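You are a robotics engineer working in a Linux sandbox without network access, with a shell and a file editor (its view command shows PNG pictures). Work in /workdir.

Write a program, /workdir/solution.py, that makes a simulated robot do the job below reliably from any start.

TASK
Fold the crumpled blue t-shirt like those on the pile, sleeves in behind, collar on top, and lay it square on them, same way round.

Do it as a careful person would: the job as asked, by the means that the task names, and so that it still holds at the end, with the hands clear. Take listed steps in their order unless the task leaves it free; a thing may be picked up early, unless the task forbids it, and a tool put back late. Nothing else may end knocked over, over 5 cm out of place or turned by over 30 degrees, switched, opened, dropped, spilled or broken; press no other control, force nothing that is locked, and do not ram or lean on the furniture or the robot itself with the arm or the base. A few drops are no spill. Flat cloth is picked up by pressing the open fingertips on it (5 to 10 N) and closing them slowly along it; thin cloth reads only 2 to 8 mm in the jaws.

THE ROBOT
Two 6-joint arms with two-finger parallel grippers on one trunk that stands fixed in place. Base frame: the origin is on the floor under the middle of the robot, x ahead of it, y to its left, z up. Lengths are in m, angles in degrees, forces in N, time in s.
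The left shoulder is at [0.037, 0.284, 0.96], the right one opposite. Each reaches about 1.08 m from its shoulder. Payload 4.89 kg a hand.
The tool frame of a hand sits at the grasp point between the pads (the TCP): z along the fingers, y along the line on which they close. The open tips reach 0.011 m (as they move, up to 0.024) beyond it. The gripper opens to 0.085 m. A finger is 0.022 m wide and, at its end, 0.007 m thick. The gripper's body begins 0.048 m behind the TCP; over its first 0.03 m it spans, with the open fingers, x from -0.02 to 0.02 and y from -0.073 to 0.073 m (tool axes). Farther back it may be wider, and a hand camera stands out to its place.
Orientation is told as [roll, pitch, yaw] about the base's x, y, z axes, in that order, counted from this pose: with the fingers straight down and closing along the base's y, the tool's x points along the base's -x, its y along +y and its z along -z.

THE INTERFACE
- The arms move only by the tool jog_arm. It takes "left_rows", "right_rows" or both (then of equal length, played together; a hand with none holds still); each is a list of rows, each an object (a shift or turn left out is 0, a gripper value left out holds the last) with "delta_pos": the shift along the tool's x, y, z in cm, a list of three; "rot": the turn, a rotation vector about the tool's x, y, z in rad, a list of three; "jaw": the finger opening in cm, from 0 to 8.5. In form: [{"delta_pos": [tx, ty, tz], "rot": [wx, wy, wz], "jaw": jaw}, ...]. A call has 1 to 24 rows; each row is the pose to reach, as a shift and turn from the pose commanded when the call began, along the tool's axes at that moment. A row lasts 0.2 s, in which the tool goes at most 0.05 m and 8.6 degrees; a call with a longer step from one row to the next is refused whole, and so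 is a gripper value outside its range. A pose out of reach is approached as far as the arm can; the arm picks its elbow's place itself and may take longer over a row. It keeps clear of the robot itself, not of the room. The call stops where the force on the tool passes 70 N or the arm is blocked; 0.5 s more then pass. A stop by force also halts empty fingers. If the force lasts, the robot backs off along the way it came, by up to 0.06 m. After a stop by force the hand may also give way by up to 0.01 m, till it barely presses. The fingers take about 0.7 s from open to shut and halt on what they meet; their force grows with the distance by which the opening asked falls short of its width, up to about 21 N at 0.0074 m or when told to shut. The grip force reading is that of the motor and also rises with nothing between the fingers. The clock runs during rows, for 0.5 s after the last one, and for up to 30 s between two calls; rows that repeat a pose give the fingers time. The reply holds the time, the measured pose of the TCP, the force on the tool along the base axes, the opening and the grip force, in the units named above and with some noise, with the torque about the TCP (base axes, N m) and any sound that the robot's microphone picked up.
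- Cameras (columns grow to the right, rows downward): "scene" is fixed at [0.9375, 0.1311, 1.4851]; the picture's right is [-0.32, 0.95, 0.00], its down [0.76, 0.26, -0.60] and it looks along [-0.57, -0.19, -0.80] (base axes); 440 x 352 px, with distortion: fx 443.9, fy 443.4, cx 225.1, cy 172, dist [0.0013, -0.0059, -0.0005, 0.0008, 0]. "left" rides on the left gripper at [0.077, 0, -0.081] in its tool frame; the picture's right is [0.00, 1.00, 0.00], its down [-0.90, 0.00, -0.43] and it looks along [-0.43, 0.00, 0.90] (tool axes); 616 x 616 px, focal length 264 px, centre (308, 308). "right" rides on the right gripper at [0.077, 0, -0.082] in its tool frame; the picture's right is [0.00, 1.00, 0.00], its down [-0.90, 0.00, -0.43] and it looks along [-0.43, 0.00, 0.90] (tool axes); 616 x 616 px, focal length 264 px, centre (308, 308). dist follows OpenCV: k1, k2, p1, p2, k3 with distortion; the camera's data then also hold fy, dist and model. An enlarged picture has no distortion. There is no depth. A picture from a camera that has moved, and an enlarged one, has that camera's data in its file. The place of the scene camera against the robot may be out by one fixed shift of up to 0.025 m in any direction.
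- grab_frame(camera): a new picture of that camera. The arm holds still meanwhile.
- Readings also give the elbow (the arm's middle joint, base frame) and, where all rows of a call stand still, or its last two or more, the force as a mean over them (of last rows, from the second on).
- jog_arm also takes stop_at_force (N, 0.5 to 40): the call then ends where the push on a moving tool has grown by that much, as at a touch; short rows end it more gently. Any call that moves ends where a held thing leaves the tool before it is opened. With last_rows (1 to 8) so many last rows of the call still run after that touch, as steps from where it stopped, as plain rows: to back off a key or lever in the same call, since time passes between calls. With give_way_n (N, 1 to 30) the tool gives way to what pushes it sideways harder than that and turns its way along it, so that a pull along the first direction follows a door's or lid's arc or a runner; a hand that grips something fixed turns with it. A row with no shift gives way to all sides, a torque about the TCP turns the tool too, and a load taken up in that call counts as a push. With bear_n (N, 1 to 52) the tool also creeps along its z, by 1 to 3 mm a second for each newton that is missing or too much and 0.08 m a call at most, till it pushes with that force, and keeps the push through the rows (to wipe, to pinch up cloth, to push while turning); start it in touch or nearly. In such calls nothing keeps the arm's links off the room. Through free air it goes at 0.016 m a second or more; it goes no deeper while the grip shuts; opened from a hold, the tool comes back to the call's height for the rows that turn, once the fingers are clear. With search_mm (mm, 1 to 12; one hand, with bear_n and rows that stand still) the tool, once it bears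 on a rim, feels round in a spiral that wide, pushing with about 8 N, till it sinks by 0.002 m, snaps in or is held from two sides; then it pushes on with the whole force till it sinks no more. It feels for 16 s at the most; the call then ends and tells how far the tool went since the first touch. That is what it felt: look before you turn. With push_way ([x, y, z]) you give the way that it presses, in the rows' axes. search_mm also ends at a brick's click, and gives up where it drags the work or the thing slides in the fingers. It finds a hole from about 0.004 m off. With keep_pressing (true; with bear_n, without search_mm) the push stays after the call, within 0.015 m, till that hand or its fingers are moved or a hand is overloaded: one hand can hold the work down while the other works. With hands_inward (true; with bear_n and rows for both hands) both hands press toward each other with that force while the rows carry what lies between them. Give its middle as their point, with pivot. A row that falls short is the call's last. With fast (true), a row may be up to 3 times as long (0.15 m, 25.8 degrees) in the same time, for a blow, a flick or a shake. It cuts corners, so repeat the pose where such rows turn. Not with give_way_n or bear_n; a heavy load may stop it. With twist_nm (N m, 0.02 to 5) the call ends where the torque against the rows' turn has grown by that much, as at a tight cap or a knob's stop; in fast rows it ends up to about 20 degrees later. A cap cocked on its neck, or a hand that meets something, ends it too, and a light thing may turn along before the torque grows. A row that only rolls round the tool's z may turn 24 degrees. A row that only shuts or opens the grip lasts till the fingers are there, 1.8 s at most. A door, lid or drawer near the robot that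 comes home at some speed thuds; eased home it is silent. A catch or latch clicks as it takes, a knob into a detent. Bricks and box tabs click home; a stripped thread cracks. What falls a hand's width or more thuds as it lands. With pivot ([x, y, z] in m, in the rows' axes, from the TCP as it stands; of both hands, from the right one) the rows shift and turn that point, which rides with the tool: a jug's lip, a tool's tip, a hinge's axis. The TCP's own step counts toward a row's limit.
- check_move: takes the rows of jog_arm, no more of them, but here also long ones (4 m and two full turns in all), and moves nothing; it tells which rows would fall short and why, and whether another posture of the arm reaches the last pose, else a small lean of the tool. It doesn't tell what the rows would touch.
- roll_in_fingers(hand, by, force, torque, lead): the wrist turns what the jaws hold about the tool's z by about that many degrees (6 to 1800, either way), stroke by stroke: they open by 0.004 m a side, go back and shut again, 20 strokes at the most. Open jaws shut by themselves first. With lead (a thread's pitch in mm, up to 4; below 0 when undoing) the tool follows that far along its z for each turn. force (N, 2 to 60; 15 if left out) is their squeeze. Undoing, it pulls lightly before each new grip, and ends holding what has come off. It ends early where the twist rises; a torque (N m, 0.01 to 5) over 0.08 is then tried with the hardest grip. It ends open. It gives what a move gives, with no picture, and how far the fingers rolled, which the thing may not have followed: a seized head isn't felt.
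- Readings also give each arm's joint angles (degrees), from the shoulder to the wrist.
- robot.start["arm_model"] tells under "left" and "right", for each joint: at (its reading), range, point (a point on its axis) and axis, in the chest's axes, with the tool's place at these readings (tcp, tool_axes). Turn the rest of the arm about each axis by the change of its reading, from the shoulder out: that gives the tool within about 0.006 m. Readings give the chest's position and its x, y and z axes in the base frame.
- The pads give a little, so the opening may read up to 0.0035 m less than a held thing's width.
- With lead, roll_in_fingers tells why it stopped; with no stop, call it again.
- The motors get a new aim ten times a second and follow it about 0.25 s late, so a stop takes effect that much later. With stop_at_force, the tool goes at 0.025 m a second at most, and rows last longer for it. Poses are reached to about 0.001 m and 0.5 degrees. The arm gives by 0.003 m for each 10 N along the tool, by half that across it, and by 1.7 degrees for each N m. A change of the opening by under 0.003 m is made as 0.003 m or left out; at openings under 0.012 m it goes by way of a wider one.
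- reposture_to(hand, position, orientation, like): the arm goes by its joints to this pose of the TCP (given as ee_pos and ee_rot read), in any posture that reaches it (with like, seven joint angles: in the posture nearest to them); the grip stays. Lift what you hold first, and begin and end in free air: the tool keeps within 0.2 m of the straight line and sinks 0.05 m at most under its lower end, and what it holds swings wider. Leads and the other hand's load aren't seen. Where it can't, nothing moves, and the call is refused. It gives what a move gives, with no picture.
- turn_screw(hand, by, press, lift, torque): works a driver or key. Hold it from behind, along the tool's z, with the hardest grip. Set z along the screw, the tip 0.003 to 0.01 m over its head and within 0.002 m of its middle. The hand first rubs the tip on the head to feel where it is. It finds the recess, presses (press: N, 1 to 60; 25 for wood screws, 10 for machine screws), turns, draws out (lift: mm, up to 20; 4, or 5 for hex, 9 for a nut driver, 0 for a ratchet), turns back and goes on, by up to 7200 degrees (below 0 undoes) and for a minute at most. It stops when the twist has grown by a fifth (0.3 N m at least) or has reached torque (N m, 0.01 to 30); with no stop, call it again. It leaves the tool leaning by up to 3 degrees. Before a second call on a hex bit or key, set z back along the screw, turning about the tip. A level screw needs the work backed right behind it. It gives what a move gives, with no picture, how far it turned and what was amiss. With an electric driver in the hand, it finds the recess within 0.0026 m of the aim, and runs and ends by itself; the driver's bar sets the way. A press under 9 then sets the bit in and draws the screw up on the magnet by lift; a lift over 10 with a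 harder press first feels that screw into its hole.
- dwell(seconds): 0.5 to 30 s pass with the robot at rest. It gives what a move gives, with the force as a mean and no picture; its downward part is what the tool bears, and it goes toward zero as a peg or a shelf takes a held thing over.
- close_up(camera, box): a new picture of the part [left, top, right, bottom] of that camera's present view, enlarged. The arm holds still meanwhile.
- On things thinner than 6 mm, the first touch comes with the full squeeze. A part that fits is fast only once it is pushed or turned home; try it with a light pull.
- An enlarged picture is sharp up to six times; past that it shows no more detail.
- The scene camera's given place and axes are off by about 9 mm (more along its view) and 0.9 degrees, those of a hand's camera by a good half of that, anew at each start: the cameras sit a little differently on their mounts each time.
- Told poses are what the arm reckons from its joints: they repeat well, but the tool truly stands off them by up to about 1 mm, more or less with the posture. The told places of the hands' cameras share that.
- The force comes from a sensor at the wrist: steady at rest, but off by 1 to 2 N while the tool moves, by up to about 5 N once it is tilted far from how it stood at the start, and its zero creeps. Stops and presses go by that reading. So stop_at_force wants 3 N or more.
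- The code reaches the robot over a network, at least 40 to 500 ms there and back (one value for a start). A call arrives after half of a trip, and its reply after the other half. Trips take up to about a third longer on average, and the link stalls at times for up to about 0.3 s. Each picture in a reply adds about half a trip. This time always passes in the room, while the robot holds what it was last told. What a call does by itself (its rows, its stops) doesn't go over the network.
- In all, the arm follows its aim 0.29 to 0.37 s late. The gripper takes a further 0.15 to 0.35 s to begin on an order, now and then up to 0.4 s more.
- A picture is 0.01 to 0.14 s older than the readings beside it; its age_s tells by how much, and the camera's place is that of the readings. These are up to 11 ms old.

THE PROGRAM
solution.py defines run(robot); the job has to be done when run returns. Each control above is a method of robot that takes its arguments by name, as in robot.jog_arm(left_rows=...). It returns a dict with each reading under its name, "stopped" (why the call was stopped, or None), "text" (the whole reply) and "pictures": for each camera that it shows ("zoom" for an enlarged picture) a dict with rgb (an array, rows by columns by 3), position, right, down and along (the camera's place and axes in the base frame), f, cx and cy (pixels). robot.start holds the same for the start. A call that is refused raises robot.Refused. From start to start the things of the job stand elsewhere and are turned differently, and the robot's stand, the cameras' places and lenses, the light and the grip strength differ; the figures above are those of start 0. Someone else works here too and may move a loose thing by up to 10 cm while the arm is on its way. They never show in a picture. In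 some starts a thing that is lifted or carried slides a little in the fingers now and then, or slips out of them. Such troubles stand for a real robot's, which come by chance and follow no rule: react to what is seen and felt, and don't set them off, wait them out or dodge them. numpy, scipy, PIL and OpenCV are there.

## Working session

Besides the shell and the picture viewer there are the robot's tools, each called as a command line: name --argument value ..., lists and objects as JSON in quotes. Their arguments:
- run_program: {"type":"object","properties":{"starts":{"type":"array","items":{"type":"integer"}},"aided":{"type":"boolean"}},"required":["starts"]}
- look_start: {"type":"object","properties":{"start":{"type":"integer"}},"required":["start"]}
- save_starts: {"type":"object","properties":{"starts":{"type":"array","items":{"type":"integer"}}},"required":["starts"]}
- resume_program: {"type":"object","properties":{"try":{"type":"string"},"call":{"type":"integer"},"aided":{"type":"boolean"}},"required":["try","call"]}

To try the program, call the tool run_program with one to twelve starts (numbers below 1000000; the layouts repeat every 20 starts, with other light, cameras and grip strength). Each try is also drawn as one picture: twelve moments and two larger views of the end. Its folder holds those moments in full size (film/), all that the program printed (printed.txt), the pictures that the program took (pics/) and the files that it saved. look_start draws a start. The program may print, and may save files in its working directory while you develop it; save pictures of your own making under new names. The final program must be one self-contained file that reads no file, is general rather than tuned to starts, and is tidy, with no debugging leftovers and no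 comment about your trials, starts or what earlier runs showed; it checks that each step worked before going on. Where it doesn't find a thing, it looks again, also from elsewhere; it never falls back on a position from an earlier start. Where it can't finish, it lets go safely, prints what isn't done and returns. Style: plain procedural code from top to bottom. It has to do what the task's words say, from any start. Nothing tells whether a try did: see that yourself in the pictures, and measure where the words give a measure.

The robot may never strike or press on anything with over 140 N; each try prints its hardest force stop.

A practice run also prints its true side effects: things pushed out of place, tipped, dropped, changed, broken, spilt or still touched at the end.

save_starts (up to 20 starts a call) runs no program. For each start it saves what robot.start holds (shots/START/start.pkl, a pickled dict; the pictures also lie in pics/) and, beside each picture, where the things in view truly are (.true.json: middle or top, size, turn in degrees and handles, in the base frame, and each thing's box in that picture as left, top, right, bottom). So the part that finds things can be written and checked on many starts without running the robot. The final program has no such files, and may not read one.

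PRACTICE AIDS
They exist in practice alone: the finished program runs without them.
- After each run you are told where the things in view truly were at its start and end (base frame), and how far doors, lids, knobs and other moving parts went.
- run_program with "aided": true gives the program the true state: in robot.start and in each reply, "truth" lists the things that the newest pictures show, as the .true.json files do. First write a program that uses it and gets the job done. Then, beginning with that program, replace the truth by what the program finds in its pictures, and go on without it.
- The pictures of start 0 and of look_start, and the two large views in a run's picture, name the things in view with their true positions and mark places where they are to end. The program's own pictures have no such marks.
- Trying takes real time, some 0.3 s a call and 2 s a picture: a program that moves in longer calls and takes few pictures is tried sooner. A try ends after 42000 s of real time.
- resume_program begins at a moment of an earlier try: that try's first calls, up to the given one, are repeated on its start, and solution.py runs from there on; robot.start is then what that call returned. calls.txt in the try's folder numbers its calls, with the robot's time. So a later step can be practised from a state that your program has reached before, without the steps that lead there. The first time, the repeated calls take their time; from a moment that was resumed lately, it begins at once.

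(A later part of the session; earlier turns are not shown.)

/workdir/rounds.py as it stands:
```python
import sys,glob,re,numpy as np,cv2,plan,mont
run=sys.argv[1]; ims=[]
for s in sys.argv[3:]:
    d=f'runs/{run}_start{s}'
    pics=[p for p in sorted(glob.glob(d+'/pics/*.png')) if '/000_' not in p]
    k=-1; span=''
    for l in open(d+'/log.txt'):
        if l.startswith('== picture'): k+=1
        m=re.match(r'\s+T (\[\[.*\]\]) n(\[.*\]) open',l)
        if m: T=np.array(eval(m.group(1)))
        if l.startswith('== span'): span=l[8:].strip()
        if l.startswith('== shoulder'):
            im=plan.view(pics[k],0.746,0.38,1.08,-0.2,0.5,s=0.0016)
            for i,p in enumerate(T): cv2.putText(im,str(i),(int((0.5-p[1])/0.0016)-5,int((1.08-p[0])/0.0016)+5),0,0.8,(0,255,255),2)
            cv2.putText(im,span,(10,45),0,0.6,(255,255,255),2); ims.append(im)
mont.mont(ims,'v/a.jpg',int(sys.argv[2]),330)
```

run_program --starts '[0,1,2,3,4,5,6,7,8,9,10,11]' --aided true

```text
start 0: the program ran to its end; ended at 412 s after 142 calls; force stops 0; side effects: none; picture: runs/017_start0/film.png
truly, at the start (base frame, m): blue work t-shirt middle [0.759, -0.069, 0.779], its own corners (two of the hem, then the upper outer ends) [[0.64, -0.013, 0.742], [0.715, -0.046, 0.742], [0.74, -0.135, 0.741], [0.692, 0.059, 0.741]], the middle of its top edge [0.879, -0.091, 0.742], 14% lying open
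truly, at the end (base frame, m): blue work t-shirt middle [0.648, 0.544, 0.795], its own corners (two of the hem, then the upper outer ends) [[0.789, 0.616, 0.781], [0.75, 0.554, 0.803], [0.665, 0.493, 0.78], [0.756, 0.595, 0.787]], the middle of its top edge [0.829, 0.54, 0.781], 28% lying open
truly, parts that move: crane pump handle turns from 0 (shut) to 40 (open) degrees: -0 at the start, -0 to -0 on the way, -0 at the end
The shirt lies folded on the pile.

start 1: the program ran to its end; ended at 341 s after 132 calls; force stops 0; side effects: none; picture: runs/017_start1/film.png
truly, at the start (base frame, m): blue work t-shirt middle [0.759, -0.07, 0.779], its own corners (two of the hem, then the upper outer ends) [[0.64, -0.013, 0.742], [0.715, -0.046, 0.742], [0.74, -0.136, 0.741], [0.692, 0.059, 0.741]], the middle of its top edge [0.879, -0.091, 0.742], 14% lying open
truly, at the end (base frame, m): blue work t-shirt middle [0.679, 0.572, 0.79], its own corners (two of the hem, then the upper outer ends) [[0.801, 0.61, 0.781], [0.832, 0.529, 0.78], [0.703, 0.571, 0.784], [0.758, 0.561, 0.78]], the middle of its top edge [0.865, 0.599, 0.781], 30% lying open
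The shirt lies folded on the pile.

start 2: the program ran to its end; ended at 344 s after 124 calls; force stops 0; side effects: none; picture: runs/017_start2/film.png
truly, at the start (base frame, m): blue work t-shirt middle [0.759, -0.069, 0.779], its own corners (two of the hem, then the upper outer ends) [[0.64, -0.013, 0.742], [0.715, -0.046, 0.742], [0.74, -0.135, 0.741], [0.692, 0.059, 0.741]], the middle of its top edge [0.879, -0.091, 0.742], 14% lying open
truly, at the end (base frame, m): blue work t-shirt middle [0.69, 0.586, 0.794], its own corners (two of the hem, then the upper outer ends) [[0.832, 0.639, 0.781], [0.802, 0.56, 0.792], [0.729, 0.561, 0.78], [0.736, 0.567, 0.799]], the middle of its top edge [0.873, 0.576, 0.781], 30% lying open
truly, parts that move: crane pump handle turns from 0 (shut) to 40 (open) degrees: -0 at the start, -0 to -0 on the way, -0 at the end
The shirt lies folded on the pile.

start 3: the program ran to its end; ended at 380 s after 140 calls; force stops 0; side effects: none; picture: runs/017_start3/film.png
truly, at the start (base frame, m): blue work t-shirt middle [0.759, -0.07, 0.779], its own corners (two of the hem, then the upper outer ends) [[0.64, -0.013, 0.742], [0.715, -0.046, 0.742], [0.74, -0.136, 0.741], [0.692, 0.059, 0.741]], the middle of its top edge [0.879, -0.091, 0.742], 14% lying open
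truly, at the end (base frame, m): blue work t-shirt middle [0.655, 0.572, 0.795], its own corners (two of the hem, then the upper outer ends) [[0.797, 0.708, 0.791], [0.678, 0.582, 0.78], [0.718, 0.563, 0.78], [0.732, 0.703, 0.807]], the middle of its top edge [0.84, 0.536, 0.781], 29% lying open
truly, parts that move: crane pump handle turns from 0 (shut) to 40 (open) degrees: -0 at the start, -0 to -0 on the way, -0 at the end
The shirt lies folded on the pile.

start 4: the program ran to its end; ended at 294 s after 118 calls; force stops 0; side effects: none; picture: runs/017_start4/film.png
truly, at the start (base frame, m): blue work t-shirt middle [0.759, -0.069, 0.779], its own corners (two of the hem, then the upper outer ends) [[0.64, -0.013, 0.742], [0.715, -0.046, 0.742], [0.74, -0.135, 0.741], [0.692, 0.059, 0.741]], the middle of its top edge [0.879, -0.091, 0.742], 14% lying open; folded work t-shirt middle [0.697, 0.54, 0.769], turned -93.0 degrees; folded work t-shirt middle [0.689, 0.538, 0.749], turned -95.0 degrees
truly, at the end (base frame, m): blue work t-shirt middle [0.702, 0.541, 0.793], its own corners (two of the hem, then the upper outer ends) [[0.857, 0.641, 0.781], [0.798, 0.499, 0.783], [0.748, 0.521, 0.782], [0.747, 0.543, 0.792]], the middle of its top edge [0.874, 0.526, 0.781], 29% lying open
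truly, parts that move: crane pump handle turns from 0 (shut) to 40 (open) degrees: -0 at the start, -0 to -0 on the way, -0 at the end
The shirt lies folded on the pile.

start 5: the program ran to its end; ended at 323 s after 129 calls; force stops 0; side effects: none; picture: runs/017_start5/film.png
truly, at the start (base frame, m): blue work t-shirt middle [0.759, -0.07, 0.779], its own corners (two of the hem, then the upper outer ends) [[0.64, -0.013, 0.742], [0.715, -0.046, 0.742], [0.74, -0.136, 0.741], [0.692, 0.059, 0.741]], the middle of its top edge [0.879, -0.091, 0.742], 14% lying open
truly, at the end (base frame, m): blue work t-shirt middle [0.672, 0.599, 0.79], its own corners (two of the hem, then the upper outer ends) [[0.784, 0.701, 0.782], [0.787, 0.6, 0.781], [0.7, 0.614, 0.784], [0.746, 0.587, 0.78]], the middle of its top edge [0.86, 0.638, 0.781], 31% lying open
truly, parts that move: crane pump handle turns from 0 (shut) to 40 (open) degrees: -0 at the start, -0 to -0 on the way, -0 at the end
The shirt lies folded on the pile.

start 6: the program ran to its end; ended at 322 s after 120 calls; force stops 0; side effects: none; picture: runs/017_start6/film.png
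truly, at the start (base frame, m): blue work t-shirt middle [0.759, -0.069, 0.779], its own corners (two of the hem, then the upper outer ends) [[0.64, -0.013, 0.742], [0.715, -0.046, 0.742], [0.74, -0.135, 0.741], [0.692, 0.059, 0.741]], the middle of its top edge [0.879, -0.091, 0.742], 14% lying open
truly, at the end (base frame, m): blue work t-shirt middle [0.682, 0.553, 0.791], its own corners (two of the hem, then the upper outer ends) [[0.817, 0.649, 0.781], [0.8, 0.54, 0.781], [0.727, 0.532, 0.8], [0.753, 0.54, 0.78]], the middle of its top edge [0.868, 0.557, 0.781], 30% lying open
truly, parts that move: crane pump handle turns from 0 (shut) to 40 (open) degrees: -0 at the start, -0 to -0 on the way, -0 at the end
The shirt lies folded on the pile.

start 7: the program ran to its end; ended at 307 s after 122 calls; force stops 0; side effects: none; picture: runs/017_start7/film.png
truly, at the start (base frame, m): blue work t-shirt middle [0.759, -0.069, 0.779], its own corners (two of the hem, then the upper outer ends) [[0.64, -0.013, 0.742], [0.715, -0.046, 0.742], [0.74, -0.135, 0.741], [0.692, 0.059, 0.741]], the middle of its top edge [0.879, -0.091, 0.742], 14% lying open
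truly, at the end (base frame, m): blue work t-shirt middle [0.662, 0.533, 0.791], its own corners (two of the hem, then the upper outer ends) [[0.78, 0.623, 0.783], [0.773, 0.53, 0.788], [0.705, 0.494, 0.78], [0.721, 0.515, 0.783]], the middle of its top edge [0.854, 0.547, 0.781], 31% lying open
truly, parts that move: crane pump handle turns from 0 (shut) to 40 (open) degrees: -0 at the start, -0 to -0 on the way, -0 at the end
The shirt lies folded on the pile.

start 8: the program ran to its end; ended at 307 s after 127 calls; force stops 0; side effects: work tee on the floor; picture: runs/017_start8/film.png
truly, at the start (base frame, m): blue work t-shirt middle [0.759, -0.07, 0.779], its own corners (two of the hem, then the upper outer ends) [[0.64, -0.013, 0.742], [0.715, -0.046, 0.742], [0.74, -0.136, 0.741], [0.692, 0.059, 0.741]], the middle of its top edge [0.879, -0.091, 0.742], 14% lying open
truly, at the end (base frame, m): blue work t-shirt middle [0.246, -0.118, 0.046], its own corners (two of the hem, then the upper outer ends) [[0.301, -0.123, 0.01], [0.234, -0.059, 0.036], [0.261, -0.165, 0.002], [0.259, -0.201, 0.009]], the middle of its top edge [0.295, -0.28, 0.002], 16% lying open
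Attempt 1 fell short: the arms find no way with room.
Attempt 2 fell short: the arms find no way with room.
Attempt 3 fell short: the arms find no way with room.
Attempt 4 fell short: the arms find no way with room.
Attempt 5 fell short: the arms find no way with room.
Attempt 6 fell short: the arms find no way with room.
The shirt is not neatly folded: the arms find no way with room.

start 9: the program ran to its end; ended at 433 s after 149 calls; force stops 0; side effects: work tee is still touched; picture: runs/017_start9/film.png
truly, at the start (base frame, m): blue work t-shirt middle [0.759, -0.07, 0.779], its own corners (two of the hem, then the upper outer ends) [[0.64, -0.013, 0.742], [0.715, -0.046, 0.742], [0.74, -0.136, 0.741], [0.692, 0.059, 0.741]], the middle of its top edge [0.879, -0.091, 0.742], 14% lying open
truly, at the end (base frame, m): blue work t-shirt middle [0.56, -0.004, 0.76], its own corners (two of the hem, then the upper outer ends) [[0.955, -0.024, 0.753], [0.788, 0.185, 0.742], [0.308, -0.034, 0.648], [0.534, 0.181, 0.752]], the middle of its top edge [0.281, -0.087, 0.812], 47% lying open
cut

start 10: the program ran to its end; ended at 434 s after 159 calls; force stops 0; side effects: clean tees was pushed out of place; work tee is still touched; picture: runs/017_start10/film.png
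truly, at the start (base frame, m): blue work t-shirt middle [0.759, -0.069, 0.779], its own corners (two of the hem, then the upper outer ends) [[0.64, -0.013, 0.742], [0.715, -0.046, 0.742], [0.74, -0.135, 0.741], [0.692, 0.059, 0.741]], the middle of its top edge [0.879, -0.091, 0.742], 14% lying open
truly, at the end (base frame, m): blue work t-shirt middle [0.59, 0.3, 0.783], its own corners (two of the hem, then the upper outer ends) [[0.724, 0.38, 0.781], [0.701, 0.141, 0.752], [0.668, 0.124, 0.741], [0.646, 0.308, 0.79]], the middle of its top edge [0.773, 0.332, 0.781], 36% lying open; folded work t-shirt middle [0.607, 0.324, 0.769], turned -87.0 degrees; folded work t-shirt middle [0.608, 0.323, 0.749], turned -89.0 degrees
truly, parts that move: crane pump handle turns from 0 (shut) to 40 (open) degrees: -0 at the start, -0 to -0 on the way, -0 at the end
cut

start 11: the program ran to its end; ended at 295 s after 120 calls; force stops 0; side effects: none; picture: runs/017_start11/film.png
truly, at the start (base frame, m): blue work t-shirt middle [0.759, -0.069, 0.779], its own corners (two of the hem, then the upper outer ends) [[0.64, -0.013, 0.742], [0.715, -0.046, 0.742], [0.74, -0.135, 0.741], [0.692, 0.059, 0.741]], the middle of its top edge [0.879, -0.091, 0.742], 14% lying open
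truly, at the end (base frame, m): blue work t-shirt middle [0.669, 0.566, 0.793], its own corners (two of the hem, then the upper outer ends) [[0.815, 0.639, 0.781], [0.778, 0.569, 0.792], [0.682, 0.53, 0.78], [0.73, 0.577, 0.793]], the middle of its top edge [0.85, 0.56, 0.781], 29% lying open
truly, parts that move: crane pump handle turns from 0 (shut) to 40 (open) degrees: -0 at the start, -0 to -0 on the way, -0 at the end
The shirt lies folded on the pile.
```

```bash
cd /workdir; cat pk.py; cat pv2.py; cat sm.sh; sh sm.sh 017 'held|FAILED|span|shoulder|front|edge|stack|far' 0 1 2 3 4 5 6 7 11
```

```text
"""python3 pk.py run mark nth starts... : the picture taken last before the nth such mark"""
import sys,glob
def pick(run,mark,nth,s):
    d=f'runs/{run}_start{s}'
    pics=[p for p in sorted(glob.glob(d+'/pics/*.png')) if '/000_' not in p and 'zoom' not in p]
    k=0;hits=[]
    for l in open(d+'/log.txt'):
        if l.startswith('== picture'): k+=1
        elif l.startswith('== '+mark): hits.append(k-1)
    try: return pics[hits[nth]]
    except IndexError: return ''
if __name__=='__main__':
    print(' '.join(pick(sys.argv[1],sys.argv[2],int(sys.argv[3]),s) for s in sys.argv[4:]))
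"""python3 pv2.py out cols height z x0 x1 y0 y1 files..."""
import sys, plan, mont
a=sys.argv
mont.mont([plan.view(f,float(a[4]),*map(float,a[5:9]),s=0.0012) for f in a[9:]],a[1],int(a[2]),int(a[3]))
# sh sm.sh run pattern starts...
r=$1; p=$2; shift; shift
for s in "$@"; do printf "s$s: "; grep -E "^== ($p)|!!|^[a-z]*\.?Failed" runs/${r}_start$s/log.txt | sed -E "s/== //; s/[()',]//g; s/left/L/g; s/right/R/g; s/ +/ /g; s/\.0 / /g; s/ 0\.00([0-9])([0-9])/ \1.\2/g; s/(width|height|skew): //g" | cut -c1-150 | tr '\n' ';' | cut -c1-1500; echo; done
s0: shoulder [ 0.582 -0.122] 34.4 0.0159 168;held L 3.1 16.9;held R 2.8 21.0;span 0.767 l3:0.029 r1:0.031;shoulder [0.653 0.003] 51.2 3.1 0;held R 3.1 21.3;far [0.921 0.049] [-0.007 -0.007];held L 3.1 20.2;span 0.427 l3:0.195 r2:0.164;front [-0.01 0.006] -1.9 0.174 0.114;held L 4.5 21 R 3.9 20.8;span 0.434 l3:0.259 r2:0.252;front [-0.102 -0.027] 1.1 0.181 0.118;held L 4.8 20.8 R 0.002 18.4;held R 1.7 20.6;front [-0.118 0.036] -3.9 0.174 0.128;held L 5.3 20.9 R 5.3 20.8;front [-0.116 0.006] -5.4 0.182 0.127;edge 1 0.143 0.148;edge -1 0.144 0.146;stack [0.582 0.335] 1.8 [0.294 0.392];stack [0.669 0.336] 0.7 [0.294 0.38 ];stack [0.664 0.562] 2.5 [0.295 0.381];

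s1: shoulder [ 0.599 -0.117] 32.5 0.0181 154;held L 2.7 30.7;held R 2.1 29.9;span 0.681 l3:0.030 r1:0.026;shoulder [0.704 0.007] 49.4 3.3 0;held R 3.2 26.9;far [ 0.932 -0.004] [-0.02 -0.006];held L 5.3 21.8;span 0.436 l3:0.121 r2:0.169;front [ 0.011 -0.028] -5.3 0.177 0.117;held L 2.7 30.5 R 3.6 31.4;span 0.441 l3:0.262 r2:0.238;front [-0.1 -0.045] -1.8 0.18 0.119;held L 4.8 31.3 R 6.1 20.9;front [-0.104 0.027] -1.3 0.174 0.125;held L 6.1 23.2 R 6.1 15.9;front [-0.098 0.005] -1.8 0.184 0.121;edge 1 0.144 0.146;edge -1 0.149 0.152;stack [0.607 0.338] 0.6 [0.298 0.36 ];stack [0.701 0.338] 2.7 [0.299 0.358];stack [0.676 0.573] 10.8 [0.299 0.36 ];stack [0.699 0.576] 9.6 [0.299 0.359];

s2: shoulder [ 0.588 -0.121] 32.4 0.0157 63;held L 2.9 40.9;held R 2.9 33.5;span 0.766 l3:0.029 r1:0.022;shoulder [ 0.667 -0.029] 46.3 0.003 0;held R 2.9 40.8;far [ 0.929 -0.015] [-0.005 -0.007];held L 3.1 27.9;span 0.429 l3:0.164 r2:0.164;front [-0.015 -0.017] -3.6 0.178 0.118;held L 3.1 40.4 R 3.6 27.4;span 0.445 l3:0.250 r2:0.249;front [-0.093 -0.028] 1.4 0.183 0.121;held L 4.4 40.5 R 4.7 41.3;front [-0.096 0.028] 1.4 0.177 0.126;held L 4.4 40.5 R 4.4 40.9;front [-0.094 -0. ] -1.1 0.182 0.128;edge 1 0.146 0.148;edge -1 0.146 0.148;stack [0.602 0.324] 3 [0.297 0.364];stack [0.709 0.333] 2.5 [0.296 0.363]; !! stopped: stopped in row 14 L hand: the held thing L the tool; the commanded pose is now the measured one;FAILED an arm could not follow its path;stack [0.709 0.59 ] -1.2 [0.299 0.362];

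s3: shoulder [ 0.597 -0.119] 32.4 0.0174 170;held L 2.3 28.4;held R 3.1 30.2;span 0.701 l3:0.034 r1:0.046;shoulder [0.627 0.004] 48.1 4.9 0;held R 3.5 20.1;far [0.883 0.02 ] [-0.011 -0.012];held L 3.5 30.0;span 0.427 l3:0.162 r2:0.156;front [0. 0.023] -4.3 0.175 0.12;held L 3.1 29.8 R 2.3 30.1;held R 3.5 29.6;span 0.425 l3:0.258 r2:0.260;front [-0.09 -0.013] 0.7 0.182 0.122;held L 6.6 20.9 R 5.1 29.1;front [-0.093 0.035] 0.2 0.18 0.123;held L 4.3 29.8 R 5.9 16.0;front [-0.092 -0.006] -2.8 0.181 0.126;edge 1 0.157 0.161;edge -1 0.146 0.152;stack [0.587 0.331] 2.5 [0.312 0.376];stack [0.687 0.337] 3.3 [0.312 0.374];stack [0.673 0.572] 4.1 [0.312 0.373];

s4: shoulder [ 0.595 -0.122] 32.7 0.0156 151;held L 3.2 27.0;held R 3.2 27.1;span 0.773 l3:0.027 r1:0.019;shoulder [ 0.659 -0.011] 49.4 2.7 0;held R 2.6 23.0;far [0.931 0.03 ] [-0.013 -0.022];held L 2.9 26.3;span 0.406 l3:0.184 r2:0.178;front [-0.03 0.029] -4.5 0.179 0.122;held L 2.6 23.4 R 3.2 20.7;span 0.45 l3:0.247 r2:0.257;front [-0.086 -0.025] -0.5 0.184 0.123;held L 6.7 21 R 2.9 26.9;front [-0.081 0.033] 1 0.185 0.126;held L 4.8 26.9 R 4.8 27.6;front [-0.083 -0.012] -1 0.176 0.128;edge 1 0.146 0.148;edge -1 0.145 0.147;stack [0.613 0.328] 2.8 [0.296 0.366];stack [0.717 0.339] 3.3 [0.298 0.367];stack [0.716 0.548] -1.9 [0.298 0.366];

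s5: shoulder [ 0.59 -0.121] 32.4 0.0156 145;held L 3.2 26.6;held R 2.9 27.2;span 0.765 l3:0.028 r1:0.017;shoulder [ 0.683 -0.019] 52.9 3.4 0;held R 3.2 26.4;far [0.951 0.037] [-0.005 -0.005];held L 3.5 21.0;span 0.416 l3:0.185 r2:0.165;front [-0.022 -0.011] -1.5 0.178 0.121;held L 3.2 26.9 R 3.2 26.8;span 0.442 l3:0.268 r2:0.252;front [-0.084 -0.03 ] 0.5 0.184 0.12;held L 5.1 26.4 R 4.8 27.0;front [-0.086 0.038] 0.5 0.181 0.121;held L 6.7 21.2 R 6.1 15.4;front [-0.082 -0.003] 0.5 0.182 0.124;edge 1 0.147 0.15;edge -1 0.152 0.155;stack [0.602 0.347] 2.8 [0.304 0.375];stack [0.701 0.355] 7 [0.305 0.375]; !! stopped: stopped in row 13 L hand: the held thing L the tool; the commanded pose is now the measured one;FAILED an arm could not follow its path;stack [0.652 0.593] 15.5 [0.306 0.377];stack [0.688 0.608] 15.9 [0.306 0.377];

s6: shoulder [ 0.596 -0.121] 32.4 0.0155 159;held L 2.7 41.1;held R 2.1 41.3;span 0.764 l3:0.029 r1:0.037;shoulder [ 0.678 -0.011] 49.7 0.003 0;held R 2.7 42.1;far [0.952 0.034] [-0.002 -0.002];held L 3.2 41.9;span 0.415 l3:0.190 r2:0.168;front [-0.019 -0.001] 1.9 0.183 0.121;held L 3.2 42 R 6.3 18.1;span 0.446 l3:0.268 r2:0.236;front [-0.096 -0.033] -0.6 0.184 0.125;held L 5.3 41.7 R 4.8 41.4;front [-0.093 0.04 ] 0.4 0.181 0.124;held L 6.3 17.3 R 4.4 42.0;front [-0.09 -0.003] -2.1 0.184 0.125;edge 1 0.152 0.156;edge -1 0.153 0.155;stack [0.602 0.334] 2.5 [0.311 0.377];stack [0.709 0.341] 3.2 [0.312 0.374]; !! stopped: stopped in row 12 L hand: the held thing L the tool; the commanded pose is now the measured one;FAILED an arm could not follow its path;stack [0.695 0.564] 5.7 [0.312 0.375];

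s7: shoulder [ 0.585 -0.118] 32.4 0.0163 145;held L 2.5 29.8;held R 0.002 29.5;span 0.779 l3:0.030 r1:0.026;shoulder [0.649 0.014] 53.9 3.5 0;held R 3.1 29.3;far [0.915 0.073] [-0.017 -0.009];held L 3.6 30.1;span 0.404 l3:0.180 r2:0.174;front [0.011 0.005] -1.9 0.174 0.118;held L 3.6 29.5 R 3.6 20.7;span 0.439 l3:0.266 r2:0.260;front [-0.082 -0.027] 0.1 0.177 0.12;held L 4.8 29.6 R 5.3 20.5;front [-0.082 0.029] 1.6 0.175 0.123;held L 6.7 19.3 R 5.6 20.3;front [-0.079 -0.006] -0.9 0.173 0.121;edge 1 0.145 0.148;edge -1 0.143 0.145;stack [0.598 0.319] 3.8 [0.295 0.37 ];stack [0.699 0.334] 6.8 [0.293 0.371];stack [0.671 0.543] 7.4 [0.293 0.371];

s11: shoulder [ 0.599 -0.119] 32.5 0.0168 178;held L 0.002 25.5;held R 0.002 25.7;span 0.66 l3:0.051 r1:0.020;shoulder [0.705 0.022] 54.1 2.6 0;held R 2.7 25.8;far [0.95 0.054] [-0.016 -0. ];held L 2.5 26.2;span 0.438 l3:0.147 r2:0.173;front [-0.02 -0.027] -3.5 0.178 0.116;held L 3.5 25.6 R 3.5 25.2;span 0.454 l3:0.260 r2:0.241;front [-0.099 -0.03 ] -0.5 0.184 0.122;held L 5.3 19.1 R 4.7 25.7;front [-0.102 0.036] -1 0.184 0.124;held L 4.7 17.6 R 4.7 25.7;front [-0.1 -0.011] -5 0.175 0.128;edge 1 0.148 0.152;edge -1 0.152 0.153;stack [0.596 0.329] 1 [0.308 0.373];stack [0.693 0.326] 0.9 [0.307 0.371]; !! stopped: stopped in row 13 L hand: the held thing L the tool; the commanded pose is now the measured one;FAILED an arm could not follow its path;stack [0.685 0.569] 3.8 [0.308 0.371];
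```

```bash
cd /workdir && python3 pv2.py v/a.jpg 3 480 0.79 0.40 0.84 0.11 0.55 $(python3 pk.py 017 edge 0 0 1 2 3 4 5 6 7 11) && python3 pv2.py v/b.jpg 3 480 0.79 0.46 0.92 0.35 0.81 $(python3 pk.py 017 stack -1 0 1 2 3 4 5 6 7 11)
```

```text
(no output)
```

View /workdir/v/a.jpg

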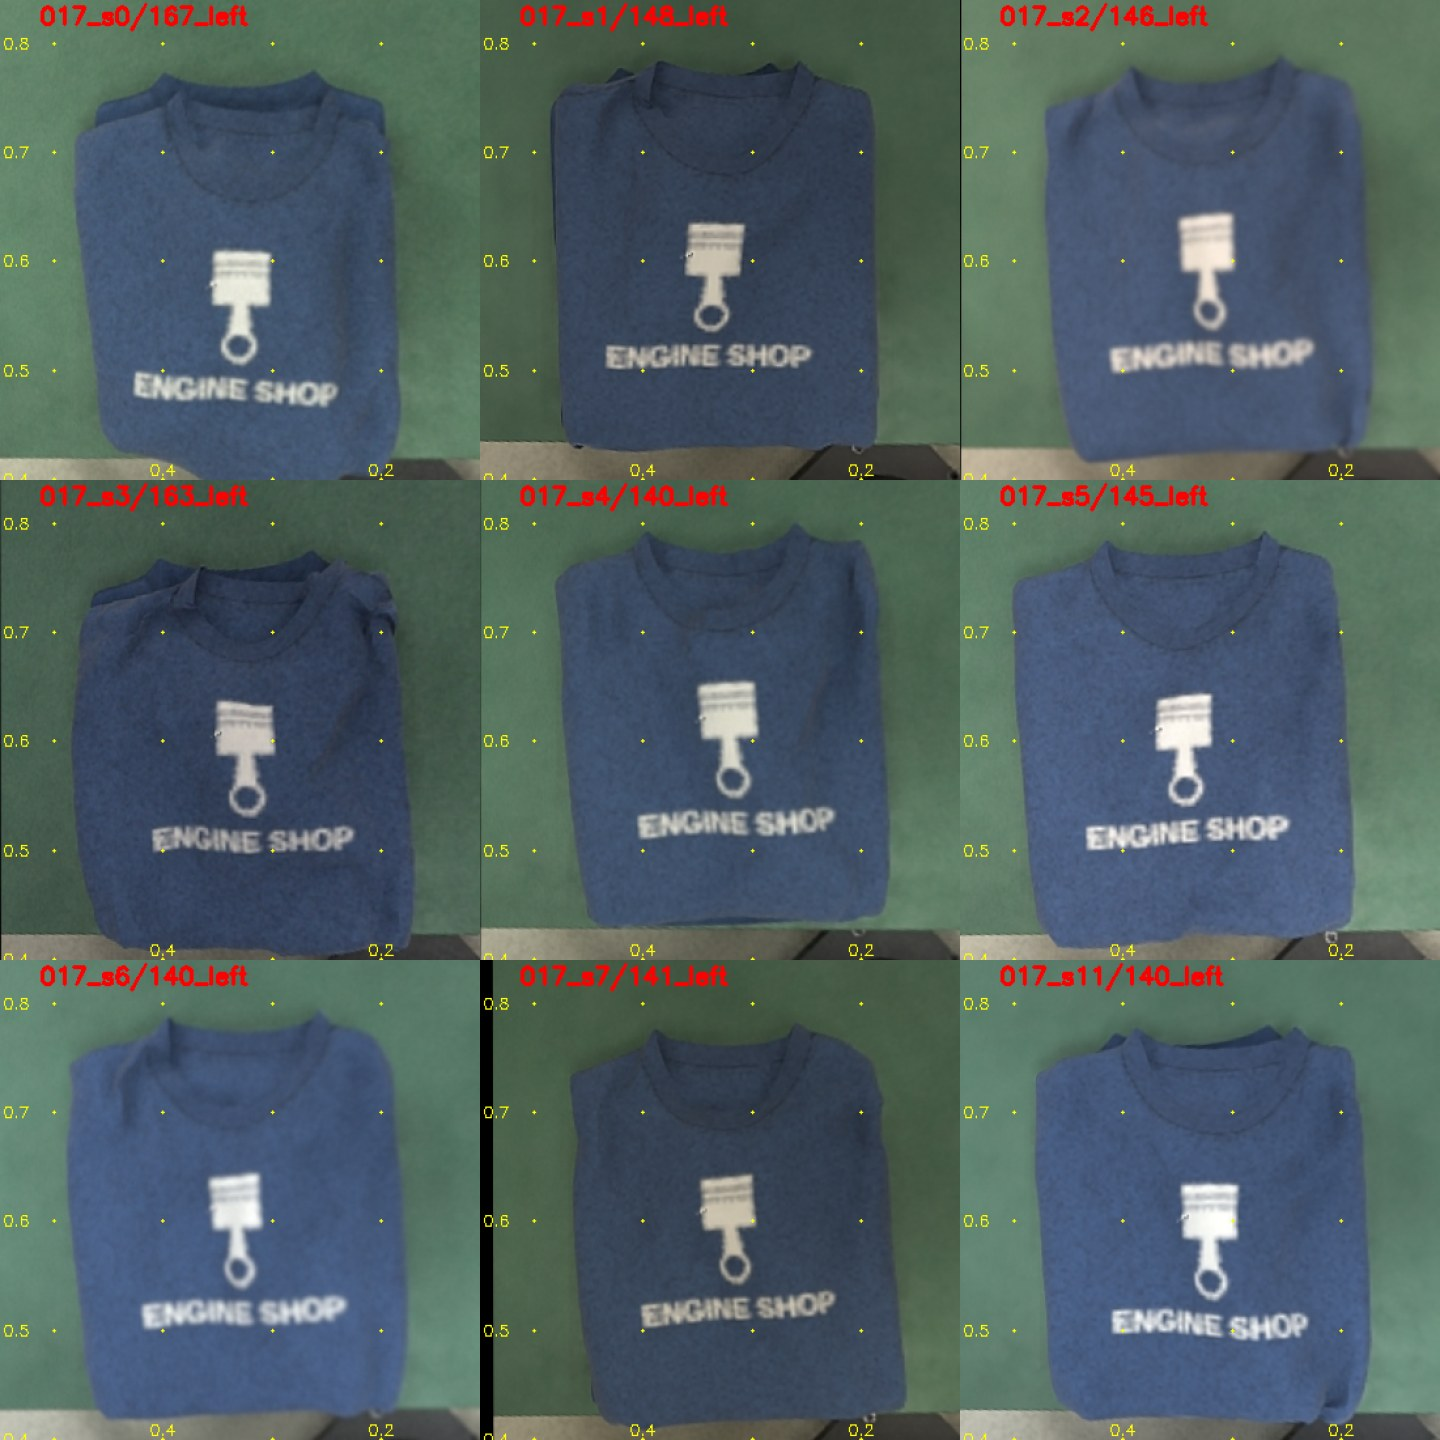

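View /workdir/v/b.jpg

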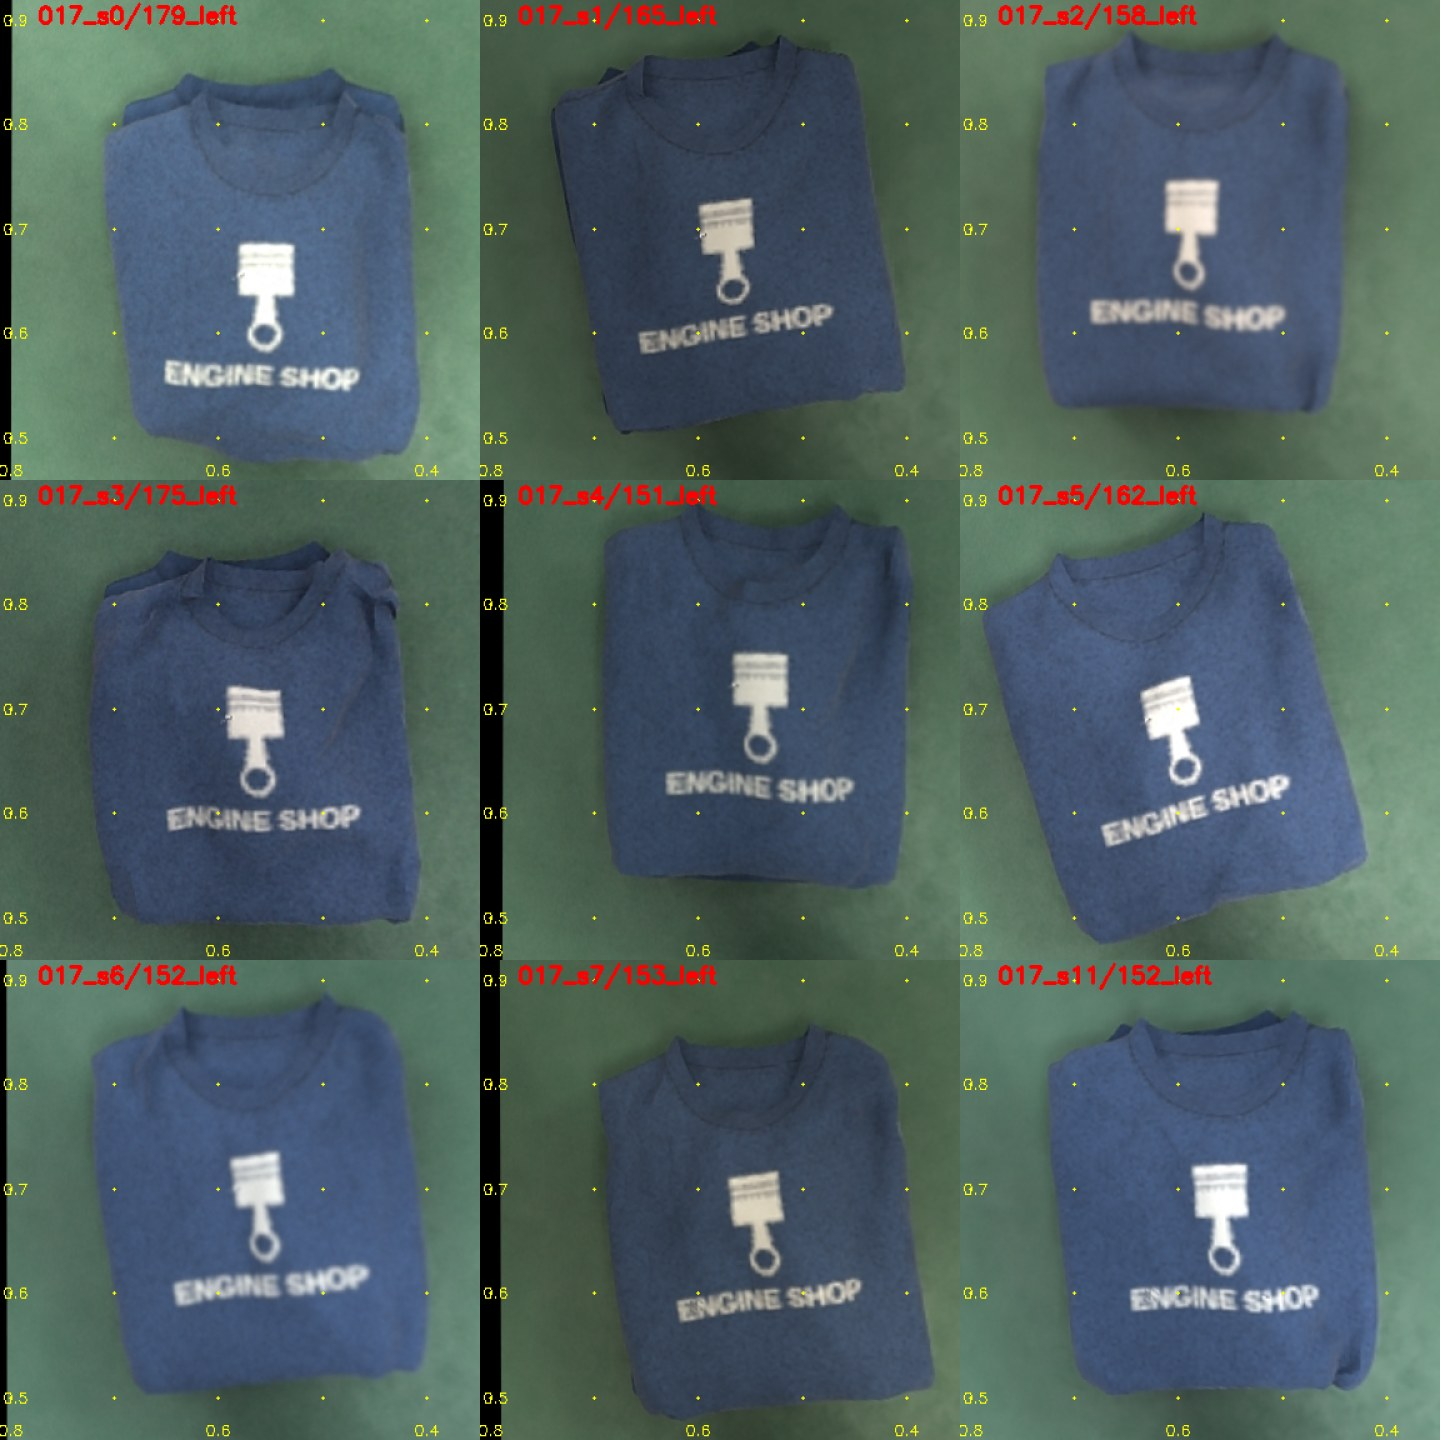

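```bash
cd /workdir && sh sm.sh 017 'held|FAILED|span|shoulder|front|edge|stack|far|tight' 8 9 10; python3 rounds.py 017 6 8 9 10; grep -n -E "^#|FAILED|tight" runs/017_start8/log.txt | tail -32 | cut -c1-210
```

```text
s8: shoulder [ 0.601 -0.122] 32.8 0.0153 204;held L 2.8 36.7;held R 6.4 17.4;span 0.618 l1:0.115 r3:0.118;shoulder [ 0.604 -0.112] 33.2 0.0135 0;held L 2.8 37.9;held R 3.9 37.9;span 0.751 l0:0.018 r2:0.079;shoulder [ 0.628 -0.1 ] 52.8 0.013 0;held L 0.002 37.7;held R 2.8 37.8;span 0.736 l3:0.028 r2:0.034;shoulder [0.657 0.081] 58.9 0.0113 0;held L 1.7 34.7;held R 2.5 37.6;span 0.773 l1:0.637 r3:0.341;tight -0.203 1;FAILED the arms find no way with room;tight -0.203 1;FAILED the arms find no way with room;tight -0.203 1;FAILED the arms find no way with room;tight -0.203 1;FAILED the arms find no way with room;tight -0.203 1;FAILED the arms find no way with room;tight -0.203 1;FAILED the arms find no way with room;

s9: shoulder [ 0.598 -0.122] 33.2 0.0153 184;held L 0 23.7;held L 2.6 29.0;held R 2.9 22.7;span 0.749 l3:0.327 r1:0.027;shoulder [ 0.573 -0.068] 40.2 9.1 736;held L 2.6 28.8;held R 3.8 28.8;span 0.721 l0:0.025 r2:0.145;shoulder [ 0.669 -0.097] 33.4 0.0104 109;held L 1.9 28.9;held R 3.2 28.9;span 0.749 l3:0.032 r2:0.031;shoulder [0.62 0.082] 53.5 0.0127 0;held L 0 21.1;held L 3.8 18.9;held R 2.9 28.5;span 0.734 l1:0.056 r3:0.168;shoulder [ 0.623 -0.079] 34 9.8 921;held L 2.9 28.9;held R 3.2 29.3;span 0.74 l2:0.031 r3:0.032;shoulder [0.639 0.079] 57.8 0.0118 0;held L 3.2 20.9;held R 3.5 28.8;span 0.741 l0:0.090 r2:0.249;

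s10: shoulder [ 0.589 -0.122] 32.7 0.0157 157;held L 2.2 17.4;held R 3.6 20.5;span 0.643 l1:0.217 r3:0.047;shoulder [ 0.637 -0.023] 50.5 0.0127 1238;held L 2.5 20.7;held R 0.004 20.7;span 0.78 l2:0.015 r0:0.029;shoulder [0.626 0.007] 50.6 0.003 677;held L 3.2 20.8;held R 2.5 20.8;span 0.742 l3:0.031 r1:0.059;shoulder [0.674 0.031] 50.1 2.9 0;held R 2.5 17.8;far [0.948 0.078] [-0.008 -0.014];held L 2.5 20.9;span 0.404 l3:0.183 r2:0.168;front [-0.026 0.009] -4 0.178 0.124;held L 4.7 20.8 R 4.3 21.1;span 0.416 l3:0.265 r2:0.259;front [-0.091 -0.033] -2.5 0.184 0.121;held L 6.8 17.4 R 6.5 14.5;front [-0.09 0.035] -1 0.181 0.125;

231:#91 t=269.4 w=6163 l:[0.6796, 0.1628, 1.2896] a(-90,10) F[0.4, -1.2, -0.1] w40.3 g0.1 r:[0.2272, -0.1137, 0.9997] a(50,10) F[0.3, 0.2, -0.6] w40.0 g0.1 
233:#92 t=271.3 w=6193 l:[0.5988, 0.4995, 1.2504] a(-90,10) F[0.5, -0.2, 0.4] w40.3 g0.0 r:[0.2276, -0.1132, 1.0] a(50,10) F[0.0, 0.3, -0.2] w40.0 g0.2 
235:#93 t=273.3 w=6225 l:[0.6814, 0.1634, 1.2786] a(-90,11) F[-0.2, -0.5, 0.1] w84.8 g0.0 r:[0.2277, -0.114, 1.0002] a(50,10) F[0.0, 0.3, -0.4] w40.0 g0.0 
238:== tight -0.203 1
239:== FAILED the arms find no way with room
240:#94 t=275.2 w=6256 l:[0.6821, 0.1633, 1.279] a(-90,11) F[-0.1, 0.0, 0.1] w40.0 g0.2 r:[0.2278, -0.1136, 1.0002] a(50,10) F[0.0, 0.4, -0.2] w40.0 g0.1 
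242:#95 t=276.3 w=6274 l:[0.6811, 0.1636, 1.2892] a(-90,10) F[-0.5, -0.5, -0.9] w40.0 g0.0 r:[0.2274, -0.1136, 1.0102] a(50,10) F[-0.1, 0.5, -0.2] w40.0 g0.0 
244:#96 t=278.1 w=6303 l:[0.5983, 0.4999, 1.2514] a(-89,10) F[0.2, -0.3, -0.1] w40.0 g0.1 r:[0.2275, -0.1132, 1.01] a(50,10) F[0.0, 0.6, -0.1] w40.0 g0.1 
246:#97 t=280.0 w=6335 l:[0.6785, 0.161, 1.2784] a(-90,11) F[0.3, -0.9, 0.4] w85.1 g0.0 r:[0.2275, -0.114, 1.01] a(50,10) F[0.0, 0.5, 0.0] w40.0 g0.1 
249:== tight -0.203 1
250:== FAILED the arms find no way with room
251:#98 t=281.9 w=6366 l:[0.6786, 0.1621, 1.2787] a(-90,11) F[0.2, 0.4, 0.0] w40.0 g0.0 r:[0.2274, -0.1135, 1.01] a(50,10) F[0.0, 0.6, -0.1] w40.0 g0.1 
253:#99 t=283.2 w=6387 l:[0.6787, 0.1618, 1.289] a(-90,10) F[-1.1, -1.0, -0.7] w40.0 g0.2 r:[0.2275, -0.1136, 1.0203] a(50,10) F[0.2, 0.5, -0.8] w40.0 g0.1 
255:#100 t=285.0 w=6417 l:[0.5995, 0.5002, 1.2499] a(-90,10) F[0.4, -0.3, 0.1] w40.0 g0.1 r:[0.2277, -0.1132, 1.0203] a(50,10) F[0.5, 0.7, -0.3] w40.0 g0.1 
257:#101 t=287.9 w=6470 l:[0.6822, 0.1639, 1.2781] a(-90,11) F[-0.2, -0.5, -0.5] w84.8 g0.0 r:[0.2273, -0.113, 1.0203] a(50,10) F[0.0, 0.2, -0.3] w40.0 g0.1 
260:== tight -0.203 1
261:== FAILED the arms find no way with room
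262:#102 t=290.7 w=6512 l:[0.6819, 0.1632, 1.278] a(-90,11) F[-0.3, -0.7, 0.6] w40.0 g0.0 r:[0.2273, -0.1131, 1.0203] a(50,10) F[0.2, 0.1, -0.5] w40.0 g0.0 
264:#103 t=291.9 w=6529 l:[0.6819, 0.1633, 1.2886] a(-90,10) F[0.3, -0.7, -0.6] w40.0 g0.1 r:[0.2273, -0.1131, 1.0298] a(50,10) F[0.1, 0.6, -0.5] w40.0 g0.0 
266:#104 t=293.6 w=6554 l:[0.5987, 0.4998, 1.2501] a(-90,10) F[0.9, -0.3, 0.0] w40.0 g0.0 r:[0.2275, -0.113, 1.0299] a(50,10) F[0.1, 0.2, -0.3] w40.0 g0.1 
268:#105 t=295.6 w=6579 l:[0.6792, 0.1623, 1.2779] a(-90,10) F[0.1, -0.6, -0.3] w85.1 g0.0 r:[0.2277, -0.1135, 1.0299] a(50,10) F[-0.1, 0.2, -0.6] w40.0 g0.0 
271:== tight -0.203 1
272:== FAILED the arms find no way with room
273:#106 t=297.5 w=6608 l:[0.6793, 0.1624, 1.2776] a(-90,11) F[-0.3, -0.3, 0.3] w40.0 g0.1 r:[0.2276, -0.113, 1.03] a(50,10) F[-0.4, 0.4, -0.4] w40.0 g0.1 
275:#107 t=298.7 w=6624 l:[0.6794, 0.1622, 1.2876] a(-90,10) F[-0.5, -0.2, -0.5] w40.0 g0.0 r:[0.2273, -0.1133, 1.0398] a(50,10) F[-0.1, -0.2, -0.5] w40.0 g0.0 
277:#108 t=300.5 w=6651 l:[0.5998, 0.5008, 1.2501] a(-90,10) F[0.1, 0.1, -0.3] w40.0 g0.1 r:[0.2276, -0.1126, 1.0398] a(50,10) F[0.0, 0.3, -0.4] w40.0 g0.0 
279:#109 t=302.4 w=6680 l:[0.6805, 0.1615, 1.2789] a(-90,10) F[0.4, -0.6, 0.3] w84.8 g0.0 r:[0.2276, -0.1136, 1.04] a(50,10) F[0.3, 0.6, -0.4] w40.0 g0.1 
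282:== tight -0.203 1
283:== FAILED the arms find no way with room
284:#110 t=304.4 w=6709 l:[0.6807, 0.1624, 1.2794] a(-90,11) F[0.0, 0.0, 0.0] w40.0 g0.0 r:[0.2275, -0.1131, 1.04] a(50,10) F[0.1, 0.5, -0.4] w40.0 g0.1 
286:#111 t=305.6 w=6726 l:[0.6795, 0.1624, 1.2891] a(-90,10) F[-0.7, 0.1, -0.2] w40.0 g0.0 r:[0.2274, -0.113, 1.0502] a(50,10) F[-0.1, 0.2, -0.4] w40.0 g0.1 
288:#112 t=307.4 w=6752 l:[0.6004, 0.5003, 1.2504] a(-90,10) F[-0.6, -1.2, -0.4] w40.0 g0.0 r:[0.2274, -0.1131, 1.0502] a(50,10) F[-0.3, 0.1, -0.2] w40.0 g0.0 
```

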